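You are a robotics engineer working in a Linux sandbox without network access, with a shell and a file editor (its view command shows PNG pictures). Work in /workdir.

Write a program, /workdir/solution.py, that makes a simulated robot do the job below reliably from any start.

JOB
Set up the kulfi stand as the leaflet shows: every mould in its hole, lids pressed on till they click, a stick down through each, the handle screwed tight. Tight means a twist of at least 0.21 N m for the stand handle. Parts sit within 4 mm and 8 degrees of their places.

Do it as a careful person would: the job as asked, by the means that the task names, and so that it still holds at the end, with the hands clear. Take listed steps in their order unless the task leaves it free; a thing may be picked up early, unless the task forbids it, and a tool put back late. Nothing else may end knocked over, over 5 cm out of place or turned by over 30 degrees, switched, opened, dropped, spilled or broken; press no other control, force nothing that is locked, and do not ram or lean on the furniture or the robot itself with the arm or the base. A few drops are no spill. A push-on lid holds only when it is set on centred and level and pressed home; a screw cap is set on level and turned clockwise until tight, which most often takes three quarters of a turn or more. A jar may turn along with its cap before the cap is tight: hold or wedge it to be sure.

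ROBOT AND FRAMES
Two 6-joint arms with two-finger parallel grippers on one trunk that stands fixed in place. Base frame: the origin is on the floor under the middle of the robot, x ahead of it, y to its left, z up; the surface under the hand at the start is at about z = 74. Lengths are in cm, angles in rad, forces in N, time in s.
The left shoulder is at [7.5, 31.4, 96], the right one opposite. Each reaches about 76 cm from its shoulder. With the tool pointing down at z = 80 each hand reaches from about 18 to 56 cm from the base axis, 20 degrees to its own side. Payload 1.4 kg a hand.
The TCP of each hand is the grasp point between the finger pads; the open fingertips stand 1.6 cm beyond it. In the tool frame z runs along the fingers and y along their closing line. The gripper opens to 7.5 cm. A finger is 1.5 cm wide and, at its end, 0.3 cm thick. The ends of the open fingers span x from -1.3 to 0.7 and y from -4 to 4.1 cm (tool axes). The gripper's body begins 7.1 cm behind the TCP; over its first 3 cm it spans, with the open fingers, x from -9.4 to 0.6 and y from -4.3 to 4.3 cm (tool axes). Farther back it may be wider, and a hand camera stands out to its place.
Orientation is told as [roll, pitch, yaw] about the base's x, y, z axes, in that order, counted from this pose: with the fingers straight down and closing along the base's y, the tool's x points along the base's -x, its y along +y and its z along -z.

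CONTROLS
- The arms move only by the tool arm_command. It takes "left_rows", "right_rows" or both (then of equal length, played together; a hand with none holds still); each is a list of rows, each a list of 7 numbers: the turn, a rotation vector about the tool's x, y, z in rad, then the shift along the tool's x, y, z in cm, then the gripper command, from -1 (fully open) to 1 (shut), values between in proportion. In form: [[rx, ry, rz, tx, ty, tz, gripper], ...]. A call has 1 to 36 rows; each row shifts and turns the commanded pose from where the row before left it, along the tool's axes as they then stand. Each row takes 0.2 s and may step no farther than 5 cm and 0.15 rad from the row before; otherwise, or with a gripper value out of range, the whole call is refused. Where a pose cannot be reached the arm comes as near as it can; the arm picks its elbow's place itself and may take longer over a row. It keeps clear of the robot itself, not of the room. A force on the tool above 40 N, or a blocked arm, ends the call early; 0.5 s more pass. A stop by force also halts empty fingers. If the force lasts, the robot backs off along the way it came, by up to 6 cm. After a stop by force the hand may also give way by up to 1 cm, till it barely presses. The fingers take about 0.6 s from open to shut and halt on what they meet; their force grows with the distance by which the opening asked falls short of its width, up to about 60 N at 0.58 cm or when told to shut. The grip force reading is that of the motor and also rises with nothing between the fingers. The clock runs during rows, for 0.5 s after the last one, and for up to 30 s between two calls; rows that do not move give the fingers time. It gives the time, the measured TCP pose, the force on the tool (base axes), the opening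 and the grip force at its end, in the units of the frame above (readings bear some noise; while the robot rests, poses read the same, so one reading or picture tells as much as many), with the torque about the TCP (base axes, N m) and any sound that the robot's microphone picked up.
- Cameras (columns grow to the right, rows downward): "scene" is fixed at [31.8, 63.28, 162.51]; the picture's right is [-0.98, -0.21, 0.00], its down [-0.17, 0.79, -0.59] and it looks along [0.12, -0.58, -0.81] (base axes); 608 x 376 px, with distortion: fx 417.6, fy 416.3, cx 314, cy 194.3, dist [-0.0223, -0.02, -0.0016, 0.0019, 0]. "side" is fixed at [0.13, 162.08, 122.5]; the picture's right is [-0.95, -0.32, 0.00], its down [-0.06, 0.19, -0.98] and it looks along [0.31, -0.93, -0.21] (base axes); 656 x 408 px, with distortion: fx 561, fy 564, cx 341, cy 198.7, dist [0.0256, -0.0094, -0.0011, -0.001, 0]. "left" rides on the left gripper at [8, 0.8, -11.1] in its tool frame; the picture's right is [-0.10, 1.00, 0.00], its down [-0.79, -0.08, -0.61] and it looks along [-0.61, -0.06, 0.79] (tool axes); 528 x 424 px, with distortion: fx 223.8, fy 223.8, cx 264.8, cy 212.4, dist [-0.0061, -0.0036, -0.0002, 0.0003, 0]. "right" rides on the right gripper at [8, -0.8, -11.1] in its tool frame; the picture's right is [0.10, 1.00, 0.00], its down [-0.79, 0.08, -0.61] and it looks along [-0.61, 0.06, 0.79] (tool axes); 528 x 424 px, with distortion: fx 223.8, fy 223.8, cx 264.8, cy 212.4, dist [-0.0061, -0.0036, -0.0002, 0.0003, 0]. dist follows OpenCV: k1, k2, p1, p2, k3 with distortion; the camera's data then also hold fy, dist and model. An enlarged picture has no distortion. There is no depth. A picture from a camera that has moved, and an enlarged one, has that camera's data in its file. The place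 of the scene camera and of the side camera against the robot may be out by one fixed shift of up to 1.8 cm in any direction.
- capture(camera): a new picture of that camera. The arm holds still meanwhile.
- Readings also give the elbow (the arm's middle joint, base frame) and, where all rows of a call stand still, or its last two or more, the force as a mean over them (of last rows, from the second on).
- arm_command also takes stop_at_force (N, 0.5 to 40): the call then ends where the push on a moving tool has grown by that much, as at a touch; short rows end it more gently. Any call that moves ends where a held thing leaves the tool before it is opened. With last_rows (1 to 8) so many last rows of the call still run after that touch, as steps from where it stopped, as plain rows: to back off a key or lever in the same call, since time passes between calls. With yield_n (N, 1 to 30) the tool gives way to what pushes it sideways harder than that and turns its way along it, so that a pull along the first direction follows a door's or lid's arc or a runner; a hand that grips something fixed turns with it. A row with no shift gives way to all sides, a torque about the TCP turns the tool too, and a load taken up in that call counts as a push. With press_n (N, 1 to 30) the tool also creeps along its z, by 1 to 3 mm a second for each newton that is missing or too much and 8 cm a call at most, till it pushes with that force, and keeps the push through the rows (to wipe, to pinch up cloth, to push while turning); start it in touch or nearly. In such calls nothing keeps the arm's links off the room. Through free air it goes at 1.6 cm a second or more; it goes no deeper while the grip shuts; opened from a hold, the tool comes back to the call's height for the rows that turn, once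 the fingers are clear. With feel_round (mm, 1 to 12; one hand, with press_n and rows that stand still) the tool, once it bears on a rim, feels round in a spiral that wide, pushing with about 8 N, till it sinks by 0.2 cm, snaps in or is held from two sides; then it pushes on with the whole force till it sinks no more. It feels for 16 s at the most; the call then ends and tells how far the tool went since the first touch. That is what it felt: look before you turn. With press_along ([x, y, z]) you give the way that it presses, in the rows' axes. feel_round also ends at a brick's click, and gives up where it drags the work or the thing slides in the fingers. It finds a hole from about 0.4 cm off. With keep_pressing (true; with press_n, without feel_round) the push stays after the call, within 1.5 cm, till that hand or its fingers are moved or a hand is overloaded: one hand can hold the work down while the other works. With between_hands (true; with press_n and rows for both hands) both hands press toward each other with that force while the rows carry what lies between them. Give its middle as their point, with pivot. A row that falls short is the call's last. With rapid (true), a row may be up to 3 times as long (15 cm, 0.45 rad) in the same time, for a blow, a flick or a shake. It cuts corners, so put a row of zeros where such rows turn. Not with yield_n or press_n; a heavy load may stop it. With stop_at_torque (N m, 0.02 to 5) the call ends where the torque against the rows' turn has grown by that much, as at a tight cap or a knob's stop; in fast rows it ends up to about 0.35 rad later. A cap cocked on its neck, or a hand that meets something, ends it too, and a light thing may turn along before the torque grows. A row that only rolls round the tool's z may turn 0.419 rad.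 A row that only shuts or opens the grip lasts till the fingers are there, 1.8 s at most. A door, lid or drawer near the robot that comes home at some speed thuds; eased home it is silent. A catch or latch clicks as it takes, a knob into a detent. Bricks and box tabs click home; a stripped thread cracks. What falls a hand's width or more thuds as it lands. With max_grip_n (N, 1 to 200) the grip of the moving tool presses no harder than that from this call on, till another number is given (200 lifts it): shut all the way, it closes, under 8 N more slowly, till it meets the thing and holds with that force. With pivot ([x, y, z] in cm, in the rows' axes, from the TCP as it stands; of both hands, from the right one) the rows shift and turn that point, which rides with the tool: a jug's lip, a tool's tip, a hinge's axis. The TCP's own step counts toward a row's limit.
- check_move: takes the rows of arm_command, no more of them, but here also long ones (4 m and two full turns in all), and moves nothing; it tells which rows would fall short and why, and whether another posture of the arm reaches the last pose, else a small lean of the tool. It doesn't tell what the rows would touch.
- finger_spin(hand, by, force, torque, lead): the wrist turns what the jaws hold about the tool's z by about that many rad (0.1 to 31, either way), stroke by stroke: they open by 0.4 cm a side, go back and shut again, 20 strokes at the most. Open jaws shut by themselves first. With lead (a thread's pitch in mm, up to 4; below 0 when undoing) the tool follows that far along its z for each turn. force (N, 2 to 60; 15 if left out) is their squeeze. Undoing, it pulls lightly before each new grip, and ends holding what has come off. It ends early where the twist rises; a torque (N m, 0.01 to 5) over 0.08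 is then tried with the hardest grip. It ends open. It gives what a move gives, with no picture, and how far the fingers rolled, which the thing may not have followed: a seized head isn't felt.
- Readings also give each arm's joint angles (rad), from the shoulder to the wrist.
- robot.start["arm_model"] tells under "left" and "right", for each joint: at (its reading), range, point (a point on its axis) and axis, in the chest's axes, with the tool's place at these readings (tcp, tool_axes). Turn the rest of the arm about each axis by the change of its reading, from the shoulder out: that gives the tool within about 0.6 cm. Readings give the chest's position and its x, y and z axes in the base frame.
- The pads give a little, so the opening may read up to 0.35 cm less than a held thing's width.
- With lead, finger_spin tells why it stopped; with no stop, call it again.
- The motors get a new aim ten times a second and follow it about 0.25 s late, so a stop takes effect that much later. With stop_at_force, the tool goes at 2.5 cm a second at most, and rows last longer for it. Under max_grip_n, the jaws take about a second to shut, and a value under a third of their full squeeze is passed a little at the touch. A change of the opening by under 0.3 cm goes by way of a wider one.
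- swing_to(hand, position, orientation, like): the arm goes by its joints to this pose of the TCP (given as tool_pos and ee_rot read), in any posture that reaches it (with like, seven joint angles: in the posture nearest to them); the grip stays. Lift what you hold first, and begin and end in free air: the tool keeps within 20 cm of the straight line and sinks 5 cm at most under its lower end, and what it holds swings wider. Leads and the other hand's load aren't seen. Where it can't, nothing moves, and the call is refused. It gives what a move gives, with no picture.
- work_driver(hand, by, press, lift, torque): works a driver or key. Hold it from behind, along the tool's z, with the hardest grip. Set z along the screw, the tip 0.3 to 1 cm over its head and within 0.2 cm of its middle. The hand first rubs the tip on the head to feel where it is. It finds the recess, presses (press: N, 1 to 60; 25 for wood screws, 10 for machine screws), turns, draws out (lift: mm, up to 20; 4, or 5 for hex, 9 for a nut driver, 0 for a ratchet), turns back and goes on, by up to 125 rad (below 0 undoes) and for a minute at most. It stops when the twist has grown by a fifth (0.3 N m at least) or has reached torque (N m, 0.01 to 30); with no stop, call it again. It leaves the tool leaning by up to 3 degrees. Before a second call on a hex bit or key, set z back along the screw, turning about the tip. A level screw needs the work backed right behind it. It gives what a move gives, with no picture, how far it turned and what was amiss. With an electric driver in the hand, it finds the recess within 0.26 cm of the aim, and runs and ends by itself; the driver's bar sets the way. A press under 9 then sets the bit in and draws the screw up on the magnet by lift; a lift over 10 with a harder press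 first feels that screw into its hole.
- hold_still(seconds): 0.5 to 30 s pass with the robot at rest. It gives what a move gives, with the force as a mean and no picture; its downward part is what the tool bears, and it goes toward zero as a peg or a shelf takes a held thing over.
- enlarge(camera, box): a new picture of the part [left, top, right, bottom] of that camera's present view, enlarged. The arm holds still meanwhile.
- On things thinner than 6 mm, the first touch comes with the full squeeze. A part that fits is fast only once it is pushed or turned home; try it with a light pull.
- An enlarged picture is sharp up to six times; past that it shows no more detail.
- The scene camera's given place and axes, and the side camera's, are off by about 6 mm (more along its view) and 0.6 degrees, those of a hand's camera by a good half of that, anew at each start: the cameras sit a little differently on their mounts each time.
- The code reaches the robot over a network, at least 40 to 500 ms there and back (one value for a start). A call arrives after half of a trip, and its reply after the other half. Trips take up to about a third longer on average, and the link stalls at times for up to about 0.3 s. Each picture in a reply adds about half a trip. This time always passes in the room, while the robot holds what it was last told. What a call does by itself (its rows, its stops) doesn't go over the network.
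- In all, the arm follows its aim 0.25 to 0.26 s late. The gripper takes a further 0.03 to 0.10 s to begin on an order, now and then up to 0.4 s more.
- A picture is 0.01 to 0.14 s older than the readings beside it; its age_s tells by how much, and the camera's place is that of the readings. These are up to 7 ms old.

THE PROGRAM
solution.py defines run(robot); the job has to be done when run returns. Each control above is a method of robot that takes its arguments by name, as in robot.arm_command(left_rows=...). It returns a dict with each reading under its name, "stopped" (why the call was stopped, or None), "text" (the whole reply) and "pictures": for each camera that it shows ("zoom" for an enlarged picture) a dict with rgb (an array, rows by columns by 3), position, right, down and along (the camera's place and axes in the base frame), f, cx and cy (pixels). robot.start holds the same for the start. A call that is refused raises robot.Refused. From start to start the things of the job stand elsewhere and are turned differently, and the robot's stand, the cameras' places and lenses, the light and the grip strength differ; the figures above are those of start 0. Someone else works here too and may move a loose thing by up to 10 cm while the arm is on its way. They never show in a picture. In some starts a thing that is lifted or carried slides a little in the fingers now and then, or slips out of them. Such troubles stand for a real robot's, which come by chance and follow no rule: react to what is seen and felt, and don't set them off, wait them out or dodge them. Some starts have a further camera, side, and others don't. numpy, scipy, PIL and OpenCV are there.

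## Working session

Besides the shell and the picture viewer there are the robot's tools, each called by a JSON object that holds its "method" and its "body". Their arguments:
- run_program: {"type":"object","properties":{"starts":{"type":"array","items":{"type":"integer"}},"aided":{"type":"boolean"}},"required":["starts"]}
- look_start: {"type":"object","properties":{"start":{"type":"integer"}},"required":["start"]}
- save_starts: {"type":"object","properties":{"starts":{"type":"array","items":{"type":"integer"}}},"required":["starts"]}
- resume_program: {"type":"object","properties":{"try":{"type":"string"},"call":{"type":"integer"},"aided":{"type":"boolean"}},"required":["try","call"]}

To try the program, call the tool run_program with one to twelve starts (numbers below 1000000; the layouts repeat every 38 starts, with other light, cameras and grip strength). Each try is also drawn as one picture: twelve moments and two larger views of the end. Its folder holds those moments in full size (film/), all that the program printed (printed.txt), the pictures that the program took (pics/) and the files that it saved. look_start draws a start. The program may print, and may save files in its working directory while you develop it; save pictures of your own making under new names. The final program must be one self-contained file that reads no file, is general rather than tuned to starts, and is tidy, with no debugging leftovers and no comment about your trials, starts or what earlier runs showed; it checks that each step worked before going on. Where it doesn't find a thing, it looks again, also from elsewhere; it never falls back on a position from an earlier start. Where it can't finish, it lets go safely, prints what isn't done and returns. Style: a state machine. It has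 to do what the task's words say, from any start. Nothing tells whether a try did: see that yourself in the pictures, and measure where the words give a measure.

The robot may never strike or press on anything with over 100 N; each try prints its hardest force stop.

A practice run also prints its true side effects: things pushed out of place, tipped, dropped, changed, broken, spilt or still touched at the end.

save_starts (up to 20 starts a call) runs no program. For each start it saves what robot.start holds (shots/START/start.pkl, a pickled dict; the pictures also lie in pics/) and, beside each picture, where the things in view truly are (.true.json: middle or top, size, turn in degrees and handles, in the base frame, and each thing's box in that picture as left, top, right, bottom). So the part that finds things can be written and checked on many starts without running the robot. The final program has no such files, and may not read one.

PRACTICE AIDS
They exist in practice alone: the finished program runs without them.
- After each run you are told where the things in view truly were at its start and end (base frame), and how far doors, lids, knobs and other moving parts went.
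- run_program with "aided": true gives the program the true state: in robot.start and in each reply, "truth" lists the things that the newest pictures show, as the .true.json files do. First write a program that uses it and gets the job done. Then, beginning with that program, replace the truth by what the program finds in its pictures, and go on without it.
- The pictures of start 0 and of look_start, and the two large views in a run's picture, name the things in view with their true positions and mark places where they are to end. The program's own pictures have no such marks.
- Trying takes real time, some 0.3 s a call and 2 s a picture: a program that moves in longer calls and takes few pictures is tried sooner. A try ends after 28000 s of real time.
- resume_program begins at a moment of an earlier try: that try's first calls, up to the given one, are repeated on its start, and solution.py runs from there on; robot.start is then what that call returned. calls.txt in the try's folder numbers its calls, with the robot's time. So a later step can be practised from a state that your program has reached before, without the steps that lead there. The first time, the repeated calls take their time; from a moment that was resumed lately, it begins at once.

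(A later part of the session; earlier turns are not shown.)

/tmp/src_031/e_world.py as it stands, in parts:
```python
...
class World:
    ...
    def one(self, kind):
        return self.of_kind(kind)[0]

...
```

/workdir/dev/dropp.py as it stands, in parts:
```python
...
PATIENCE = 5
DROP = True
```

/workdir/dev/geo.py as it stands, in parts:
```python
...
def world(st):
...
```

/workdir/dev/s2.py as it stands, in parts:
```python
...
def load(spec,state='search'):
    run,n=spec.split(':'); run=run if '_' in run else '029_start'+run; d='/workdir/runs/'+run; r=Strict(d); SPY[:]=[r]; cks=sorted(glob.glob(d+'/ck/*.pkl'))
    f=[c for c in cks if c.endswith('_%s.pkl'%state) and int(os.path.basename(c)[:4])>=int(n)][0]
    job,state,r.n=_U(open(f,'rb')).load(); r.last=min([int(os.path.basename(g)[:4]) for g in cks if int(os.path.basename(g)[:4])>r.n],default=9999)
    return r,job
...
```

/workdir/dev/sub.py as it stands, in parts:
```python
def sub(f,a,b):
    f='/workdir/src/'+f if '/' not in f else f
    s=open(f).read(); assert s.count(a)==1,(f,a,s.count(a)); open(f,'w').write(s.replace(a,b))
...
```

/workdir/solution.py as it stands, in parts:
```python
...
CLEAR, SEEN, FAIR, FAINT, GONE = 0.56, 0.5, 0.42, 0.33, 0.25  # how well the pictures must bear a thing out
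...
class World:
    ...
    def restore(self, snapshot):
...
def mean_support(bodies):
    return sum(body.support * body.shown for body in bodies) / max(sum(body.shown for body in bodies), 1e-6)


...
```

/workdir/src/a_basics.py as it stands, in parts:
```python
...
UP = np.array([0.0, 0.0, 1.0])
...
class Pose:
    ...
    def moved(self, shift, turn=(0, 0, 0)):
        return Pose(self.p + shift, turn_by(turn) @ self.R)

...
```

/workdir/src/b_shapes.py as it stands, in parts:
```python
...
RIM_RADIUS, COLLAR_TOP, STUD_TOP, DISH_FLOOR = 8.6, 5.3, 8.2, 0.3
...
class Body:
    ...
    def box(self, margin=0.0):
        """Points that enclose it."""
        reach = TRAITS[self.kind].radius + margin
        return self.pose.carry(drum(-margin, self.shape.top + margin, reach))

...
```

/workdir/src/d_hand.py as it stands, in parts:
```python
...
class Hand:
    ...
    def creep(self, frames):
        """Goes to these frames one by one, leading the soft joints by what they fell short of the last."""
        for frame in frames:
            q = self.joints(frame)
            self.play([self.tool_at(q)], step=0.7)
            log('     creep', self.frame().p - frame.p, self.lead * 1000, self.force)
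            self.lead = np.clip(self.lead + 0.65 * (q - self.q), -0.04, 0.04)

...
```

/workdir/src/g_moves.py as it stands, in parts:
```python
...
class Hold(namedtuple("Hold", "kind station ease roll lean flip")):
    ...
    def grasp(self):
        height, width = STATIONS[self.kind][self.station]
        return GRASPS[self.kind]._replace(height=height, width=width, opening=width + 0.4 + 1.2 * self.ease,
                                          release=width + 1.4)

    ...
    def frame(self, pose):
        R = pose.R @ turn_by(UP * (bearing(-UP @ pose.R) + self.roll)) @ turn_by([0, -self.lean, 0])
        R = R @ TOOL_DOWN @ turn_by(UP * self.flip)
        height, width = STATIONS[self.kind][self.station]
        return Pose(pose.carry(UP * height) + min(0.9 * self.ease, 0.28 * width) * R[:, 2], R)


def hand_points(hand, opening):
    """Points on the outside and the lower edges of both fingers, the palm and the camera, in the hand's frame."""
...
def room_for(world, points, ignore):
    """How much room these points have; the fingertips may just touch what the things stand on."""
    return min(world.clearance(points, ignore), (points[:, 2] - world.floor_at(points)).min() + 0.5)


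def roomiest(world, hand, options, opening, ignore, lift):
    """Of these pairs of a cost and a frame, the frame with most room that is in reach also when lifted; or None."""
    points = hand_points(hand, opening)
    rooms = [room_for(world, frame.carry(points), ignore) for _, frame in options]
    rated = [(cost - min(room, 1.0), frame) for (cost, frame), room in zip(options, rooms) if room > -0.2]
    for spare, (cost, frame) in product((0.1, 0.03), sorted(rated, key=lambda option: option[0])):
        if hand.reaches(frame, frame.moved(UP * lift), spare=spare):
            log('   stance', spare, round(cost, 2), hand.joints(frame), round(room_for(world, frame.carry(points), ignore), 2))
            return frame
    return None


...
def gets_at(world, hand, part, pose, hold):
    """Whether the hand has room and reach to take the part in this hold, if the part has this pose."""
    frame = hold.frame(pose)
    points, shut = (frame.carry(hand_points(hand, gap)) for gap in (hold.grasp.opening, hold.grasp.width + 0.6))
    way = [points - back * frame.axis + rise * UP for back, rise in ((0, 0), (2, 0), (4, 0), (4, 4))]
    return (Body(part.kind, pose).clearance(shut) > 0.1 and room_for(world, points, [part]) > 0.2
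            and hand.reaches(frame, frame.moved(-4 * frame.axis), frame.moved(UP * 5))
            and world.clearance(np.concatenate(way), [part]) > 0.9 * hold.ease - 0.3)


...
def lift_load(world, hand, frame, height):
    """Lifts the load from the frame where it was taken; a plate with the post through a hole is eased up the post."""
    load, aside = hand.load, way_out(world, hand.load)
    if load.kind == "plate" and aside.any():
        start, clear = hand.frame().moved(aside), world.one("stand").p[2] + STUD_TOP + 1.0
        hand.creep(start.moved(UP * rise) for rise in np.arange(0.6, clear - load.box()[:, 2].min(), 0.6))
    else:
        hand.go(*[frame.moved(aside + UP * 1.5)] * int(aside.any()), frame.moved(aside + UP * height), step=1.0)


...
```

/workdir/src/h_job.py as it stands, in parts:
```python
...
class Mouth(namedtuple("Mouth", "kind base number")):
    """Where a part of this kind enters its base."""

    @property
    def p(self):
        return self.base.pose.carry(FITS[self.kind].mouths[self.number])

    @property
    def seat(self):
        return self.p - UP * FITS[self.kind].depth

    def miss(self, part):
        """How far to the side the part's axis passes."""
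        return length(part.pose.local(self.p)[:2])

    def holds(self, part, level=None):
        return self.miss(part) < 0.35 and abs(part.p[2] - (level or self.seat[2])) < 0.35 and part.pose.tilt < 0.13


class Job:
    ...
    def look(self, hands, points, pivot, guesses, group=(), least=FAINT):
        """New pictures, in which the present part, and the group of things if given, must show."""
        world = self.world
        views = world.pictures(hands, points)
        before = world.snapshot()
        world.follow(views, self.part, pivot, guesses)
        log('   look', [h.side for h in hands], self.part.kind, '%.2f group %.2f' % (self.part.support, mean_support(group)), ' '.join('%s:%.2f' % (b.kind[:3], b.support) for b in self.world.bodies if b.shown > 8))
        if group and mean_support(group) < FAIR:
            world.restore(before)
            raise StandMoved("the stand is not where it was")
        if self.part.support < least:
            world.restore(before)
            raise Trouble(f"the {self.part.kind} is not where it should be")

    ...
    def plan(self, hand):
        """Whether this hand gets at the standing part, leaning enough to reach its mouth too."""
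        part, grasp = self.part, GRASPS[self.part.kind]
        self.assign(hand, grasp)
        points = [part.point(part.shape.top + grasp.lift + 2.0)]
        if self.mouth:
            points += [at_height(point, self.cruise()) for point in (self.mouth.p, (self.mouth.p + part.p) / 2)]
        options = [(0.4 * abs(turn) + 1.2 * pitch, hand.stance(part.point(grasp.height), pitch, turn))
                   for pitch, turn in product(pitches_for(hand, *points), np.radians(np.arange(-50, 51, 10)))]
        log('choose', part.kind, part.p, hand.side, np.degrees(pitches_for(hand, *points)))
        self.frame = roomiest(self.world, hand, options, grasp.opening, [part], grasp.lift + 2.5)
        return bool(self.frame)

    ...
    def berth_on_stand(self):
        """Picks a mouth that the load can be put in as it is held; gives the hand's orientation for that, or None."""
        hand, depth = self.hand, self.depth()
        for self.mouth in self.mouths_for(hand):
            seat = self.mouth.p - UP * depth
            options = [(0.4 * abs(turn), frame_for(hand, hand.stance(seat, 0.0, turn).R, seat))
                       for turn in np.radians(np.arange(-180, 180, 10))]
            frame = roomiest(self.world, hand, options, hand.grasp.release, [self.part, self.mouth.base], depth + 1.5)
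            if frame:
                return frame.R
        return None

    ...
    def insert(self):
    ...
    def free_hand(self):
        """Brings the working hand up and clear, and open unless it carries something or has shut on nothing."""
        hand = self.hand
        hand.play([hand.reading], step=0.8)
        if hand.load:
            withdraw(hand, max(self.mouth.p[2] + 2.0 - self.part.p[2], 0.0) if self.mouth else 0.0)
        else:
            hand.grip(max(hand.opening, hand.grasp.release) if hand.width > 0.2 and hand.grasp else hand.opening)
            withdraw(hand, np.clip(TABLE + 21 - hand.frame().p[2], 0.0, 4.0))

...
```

View /workdir/runs/036_start3/film.png

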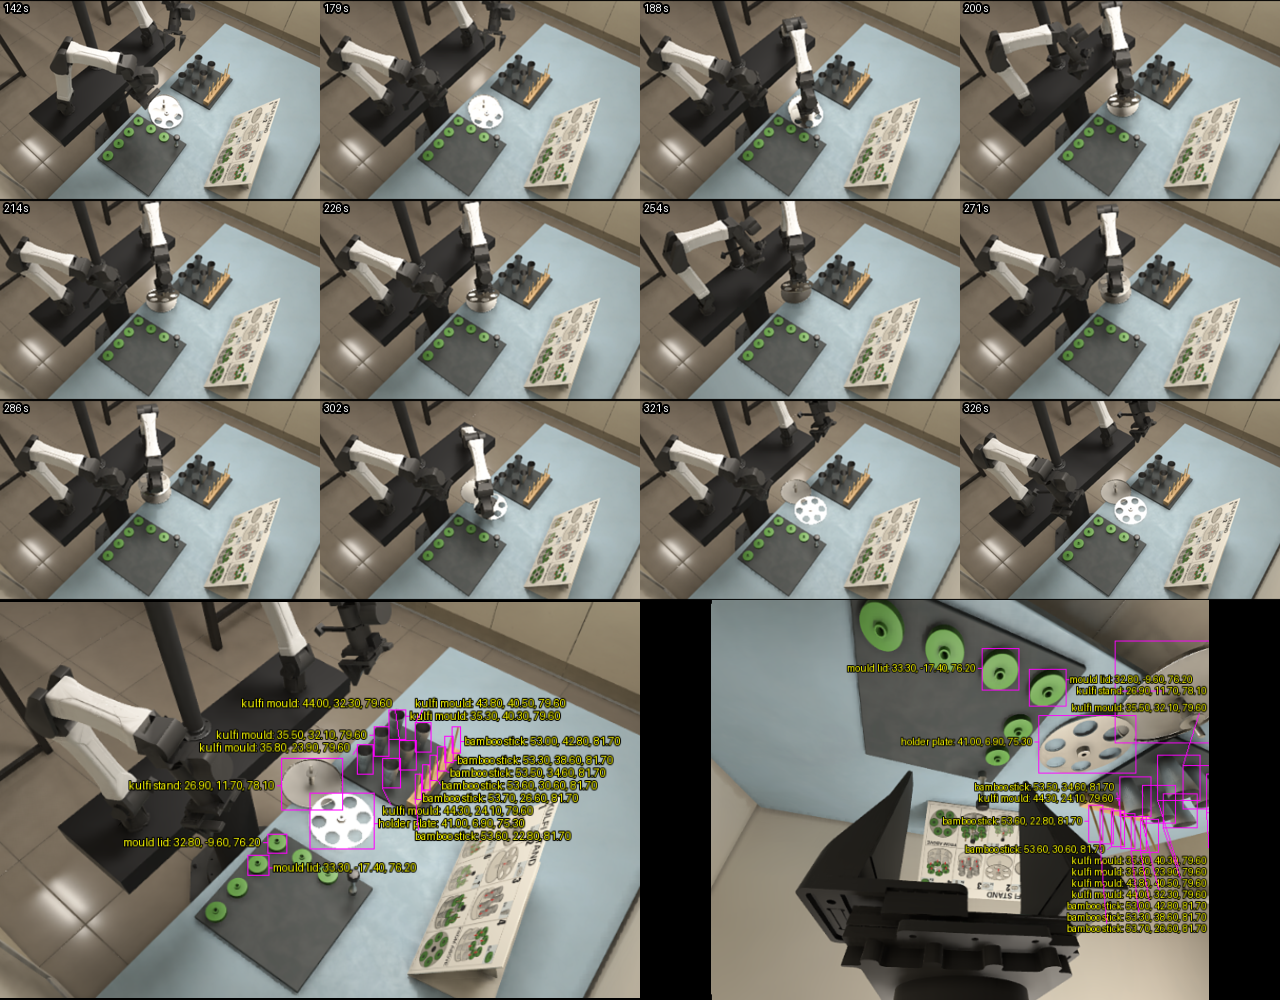

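```bash
cd /workdir; python - <<'E'
import sys; sys.path.insert(0,'dev')
from sub import sub
sub('h_job.py','''        if group and mean_support(group) < FAIR:
            world.restore(before)
            raise StandMoved''','''        if group and mean_support(group) < FAIR:
            in_hand = self.part.in_hand
            world.restore(before)
            if self.part.support > FAIR:
                self.part.in_hand = in_hand
            raise StandMoved''')
sub('h_job.py','max(self.mouth.p[2] + 2.0 - self.part.p[2], 0.0) if self.mouth else 0.0)','max(self.mouth.p[2] + 2.0 - self.part.bottom, 0.0) if self.mouth else 0.0)')
sub('g_moves.py','clear - load.box()[:, 2].min(), 0.6)','clear - load.bottom, 0.6)')
sub('b_shapes.py','''    @property
    def fallen(self):''','''    @property
    def bottom(self):
        return self.box()[:, 2].min()

    @property
    def fallen(self):''')
sub('g_moves.py','''def roomiest(world, hand, options, opening, ignore, lift):''','''def roomiest(world, hand, options, openings, ignore, lift):''')
sub('g_moves.py','''    points = hand_points(hand, opening)
    rooms =''','''    points = np.concatenate([hand_points(hand, opening) for opening in openings])
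    rooms =''')
sub('h_job.py','roomiest(self.world, hand, options, grasp.opening, [part], grasp.lift + 2.5)','roomiest(self.world, hand, options, (grasp.opening, grasp.width), [part], grasp.lift + 2.5)')
sub('h_job.py','roomiest(self.world, hand, options, hand.grasp.release, [self.part, self.mouth.base], depth + 1.5)','roomiest(self.world, hand, options, [hand.grasp.release], [self.part, self.mouth.base], depth + 1.5)')
sub('g_moves.py','room_for(world, points, [part]) > 0.2\n','room_for(world, np.r_[points, shut], [part]) > 0.2\n')
E
python dev/build.py dropp.py resume=runs/034_start18/ck/0077_choose.pkl;  sed -i 's/^DROP = True/DROP = False/' solution.py; cp solution.py /tmp/rb.py
python dev/build.py dropp.py resume=runs/034_start3/ck/0061_aim.pkl;  sed -i 's/^DROP = True/DROP = False/' solution.py; awk 'length>120' src/*.py | grep -v "log("
```

```text
2094 lines
2094 lines
```

{"method": "resume_program", "body": {"try": "034_start3", "call": 61, "aided": true}}

```text
start 3: the program ran to its end; ended at 231 s after 28 calls; force stops 0; side effects: none; picture: runs/037_start3/film.png
truly, at the start (base frame, cm): kulfi stand middle [49.7, 7.1, 78.1], turned -97.0 degrees; holder plate middle [51.3, -26.3, 76.0], turned -73.0 degrees; kulfi mould middle [35.3, 40.3, 79.6], turned -88.0 degrees; kulfi mould middle [35.5, 32.1, 79.6], turned -88.0 degrees; kulfi mould middle [35.8, 23.9, 79.6], turned -88.0 degrees; kulfi mould middle [43.8, 40.5, 79.6], turned -88.0 degrees; kulfi mould middle [44.0, 32.3, 79.6], turned -88.0 degrees; kulfi mould middle [44.3, 24.1, 79.6], turned -88.0 degrees; bamboo stick middle [53.0, 42.8, 81.7], turned -88.0 degrees; bamboo stick middle [53.4, 38.6, 81.7], turned -88.0 degrees; bamboo stick middle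 [53.5, 34.6, 81.7], turned -88.0 degrees; bamboo stick middle [53.6, 30.6, 81.7], turned -88.0 degrees; bamboo stick middle [53.5, 26.6, 81.7], turned -88.0 degrees; bamboo stick middle [53.6, 22.8, 81.7], turned -88.0 degrees; mould lid middle [32.8, -9.6, 76.2], turned -87.0 degrees; mould lid middle [33.3, -17.4, 76.2], turned -87.0 degrees
truly, at the end (base frame, cm): kulfi stand middle [35.1, 7.5, 78.1], turned -98.0 degrees; holder plate middle [35.0, 7.4, 80.0], turned -38.0 degrees; kulfi mould middle [35.3, 40.3, 79.6], turned -88.0 degrees; kulfi mould middle [35.5, 32.1, 79.6], turned -88.0 degrees; kulfi mould middle [35.8, 23.9, 79.6], turned -88.0 degrees; kulfi mould middle [43.8, 40.5, 79.6], turned -88.0 degrees; kulfi mould middle [44.0, 32.3, 79.6], turned -88.0 degrees; kulfi mould middle [44.3, 24.1, 79.6], turned -88.0 degrees; bamboo stick middle [53.0, 42.8, 81.7], turned -88.0 degrees; bamboo stick middle [53.4, 38.6, 81.7], turned -88.0 degrees; bamboo stick middle [53.5, 34.6, 81.7], turned -88.0 degrees; bamboo stick middle [53.6, 30.6, 81.7], turned -88.0 degrees; bamboo stick middle [53.5, 26.6, 81.7], turned -88.0 degrees; bamboo stick middle [53.6, 22.8, 81.7], turned -88.0 degrees; mould lid middle [32.8, -9.6, 76.2], turned -87.0 degrees; mould lid middle [33.3, -17.4, 76.2], turned -87.0 degrees
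aim: the stand is not where it was
PLATE SEATED
```

```bash
cd /workdir; cp /tmp/rb.py solution.py
```

```text
(no output)
```

{"method": "resume_program", "body": {"try": "034_start18", "call": 77, "aided": true}}

```text
start 18: the program ran to its end; ended at 275 s after 35 calls; force stops 0; side effects: none; picture: runs/038_start18/film.png
truly, at the start (base frame, cm): kulfi stand middle [46.1, 8.5, 78.1], turned -92.0 degrees; holder plate middle [55.3, -25.9, 76.0], turned -66.0 degrees; kulfi mould middle [36.6, 40.6, 79.6], turned -89.0 degrees; kulfi mould middle [36.8, 32.4, 79.6], turned -89.0 degrees; kulfi mould middle [37.1, 24.2, 79.6], turned -89.0 degrees; kulfi mould middle [45.1, 40.8, 79.6], turned -89.0 degrees; kulfi mould middle [45.3, 32.6, 79.6], turned -89.0 degrees; kulfi mould middle [45.6, 24.4, 79.6], turned -89.0 degrees; bamboo stick middle [54.4, 43.0, 81.7], turned -89.0 degrees; bamboo stick middle [54.9, 38.8, 81.7], turned -89.0 degrees; bamboo stick middle [54.8, 34.8, 81.7], turned -89.0 degrees; bamboo stick middle [54.9, 30.8, 81.7], turned -89.0 degrees; bamboo stick middle [54.8, 26.8, 81.7], turned -89.0 degrees; bamboo stick middle [54.9, 23.0, 81.7], turned -89.0 degrees; mould lid middle [35.1, -11.4, 76.2], turned -80.0 degrees; mould lid middle [36.4, -19.1, 76.2], turned -80.0 degrees
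truly, at the end (base frame, cm): kulfi stand middle [38.0, 5.1, 78.1], turned -94.0 degrees; holder plate middle [38.1, 5.1, 80.0], turned -39.0 degrees; kulfi mould middle [36.6, 40.6, 79.6], turned -89.0 degrees; kulfi mould middle [36.8, 32.4, 79.6], turned -89.0 degrees; kulfi mould middle [37.1, 24.2, 79.6], turned -89.0 degrees; kulfi mould middle [45.1, 40.8, 79.6], turned -89.0 degrees; kulfi mould middle [45.3, 32.6, 79.6], turned -89.0 degrees; kulfi mould middle [45.6, 24.4, 79.6], turned -89.0 degrees; bamboo stick middle [54.4, 43.0, 81.7], turned -89.0 degrees; bamboo stick middle [54.9, 38.8, 81.7], turned -89.0 degrees; bamboo stick middle [54.8, 34.8, 81.7], turned -89.0 degrees; bamboo stick middle [54.9, 30.8, 81.7], turned -89.0 degrees; bamboo stick middle [54.8, 26.8, 81.7], turned -89.0 degrees; bamboo stick middle [54.9, 23.0, 81.7], turned -89.0 degrees; mould lid middle [35.1, -11.4, 76.2], turned -80.0 degrees; mould lid middle [36.4, -19.1, 76.2], turned -80.0 degrees
PLATE SEATED
```

```bash
cd /workdir; grep -E "choose|stance|creep|aim|TROUBLE|grip|seated| in " runs/038_start18/log.txt | cut -c1-170
```

```text
  77    0.0 == STATE choose
  77    0.0 choose plate [41.7   2.11 74.99] left [14. 20. 26. 32.]
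  77    0.0    stance 0.1 -0.71 [0.68 0.8  1.53 0.49 1.59 0.  ] 1.6
  83  240.0    grip plate 2.3 34.4
  84  241.5      creep [-0.33  1.12 -0.42] [ 1.38  5.02 -2.13  1.42  2.29  4.24] [-2.9  4.6 -0.6]
  85  242.8      creep [-0.39  1.03 -0.75] [  6.73   4.17 -11.82  -8.06  -7.1    6.48] [-0.7  3.9 -4.7]
  86  244.0      creep [-0.38  0.34 -0.84] [ 10.4   -4.26 -16.8  -18.67 -17.21   5.83] [-0.6  0.3 -3.6]
  87  245.3      creep [ 0.28 -0.92  0.29] [  9.9  -19.35 -11.83 -27.68 -18.54   6.84] [ 8.2 -4.8 -4.4]
  88  246.5      creep [-0.03 -0.53  0.15] [  6.17 -18.87  -6.26 -15.45  -9.72   5.18] [ 5.6 -4.4 -3.4]
  89  247.6      creep [-0.26 -0.21 -0.08] [  2.9  -15.48  -9.08  -5.62  -3.51   2.63] [-0.7  0.  -3.4]
  90  248.6      creep [-0.07 -0.05 -0.24] [ -0.68 -14.81 -12.34  -3.13  -1.1    0.93] [-3.2  1.2 -2.5]
  91  249.8      creep [-0.14 -0.08 -0.5 ] [ -0.48 -16.68 -15.49   1.85   2.12  -0.28] [ 5.6 -5.  -5.7]
  92  251.0      creep [ 0.09 -0.03  0.57] [ -1.48 -22.48 -18.8    8.32   5.01  -0.81] [-7.1  5.9 -3.1]
  93  252.1      creep [0.18 0.12 0.07] [  0.3  -17.14 -12.73  -0.45   9.02   2.59] [-0.1 -0.5 -2.8]
  94  253.1      creep [ 0.03  0.07 -0.03] [  1.36 -15.74 -13.46   1.22   3.97   2.19] [-0.3 -0.1 -3.8]
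  95  254.2      creep [0.14 0.04 0.06] [  1.73 -15.6  -14.57   2.04   2.03   1.13] [-4.1  3.6 -4.4]
  96  255.2      creep [ 0.08  0.12 -0.04] [  2.82 -17.29 -10.13  -0.84   0.31   0.74] [-1.1 -1.1 -5.8]
  96  255.2 == STATE aim
  96  255.2    stance 0.1 -1.0 [0.7  0.54 1.79 0.49 1.59 0.  ] 6.25
  99  257.4    aim plate [-0.3   0.28  1.29] tilt 6.6 in hand [0.03 0.   0.7 ]
 103  262.2    aim plate [0.01 0.1  1.12] tilt 0.6 in hand [0.03 0.   0.68]
 107  269.1    in plate 1.2 [ 0.01 -0.09 -1.02] [-1.3  0.7 -2.4]
 108  271.3    in plate 3.3 [ 0.07  0.   -2.85] [0.  1.3 0.2]
 112  274.4 seated plate [ 0.06 -0.01  0.05] miss 0.05 tilt 0.1 support 0.80
 112  274.4 == STATE choose
```

```bash
cd /workdir; python - <<'E'
import sys; sys.path.insert(0,'dev')
from sub import sub
sub('g_moves.py','''        start, clear = hand.frame().moved(aside), world.one("stand").p[2] + STUD_TOP + 1.0
        hand.creep(start.moved(UP * rise) for rise in np.arange(0.6, clear - load.bottom, 0.6))
''','''        start, rises = hand.frame(), np.arange(0.5, world.one("stand").p[2] + STUD_TOP + 1.0 - load.bottom, 0.45)
        hand.creep(start.moved(UP * rise + aside * np.clip(rise - 1.0, 0, 1)) for rise in rises)
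''')
E
sed -e 's/n = int(D\[.rng.\].integers(3, max(len(rows) - 3, 4)))/n = int(D["rng"].integers(int(0.55 * len(rows)), len(rows) - 1))/' -e 's/+ 7)/+ 11)/' dev/dropp.py > dev/dropq.py; grep -n "integers" dev/dropq.py; python dev/build.py dropq.py
```

```text
14:    key = hand.side + '_rows'; rows = k[key]; n = int(D["rng"].integers(int(0.55 * len(rows)), len(rows) - 1))
2094 lines
```

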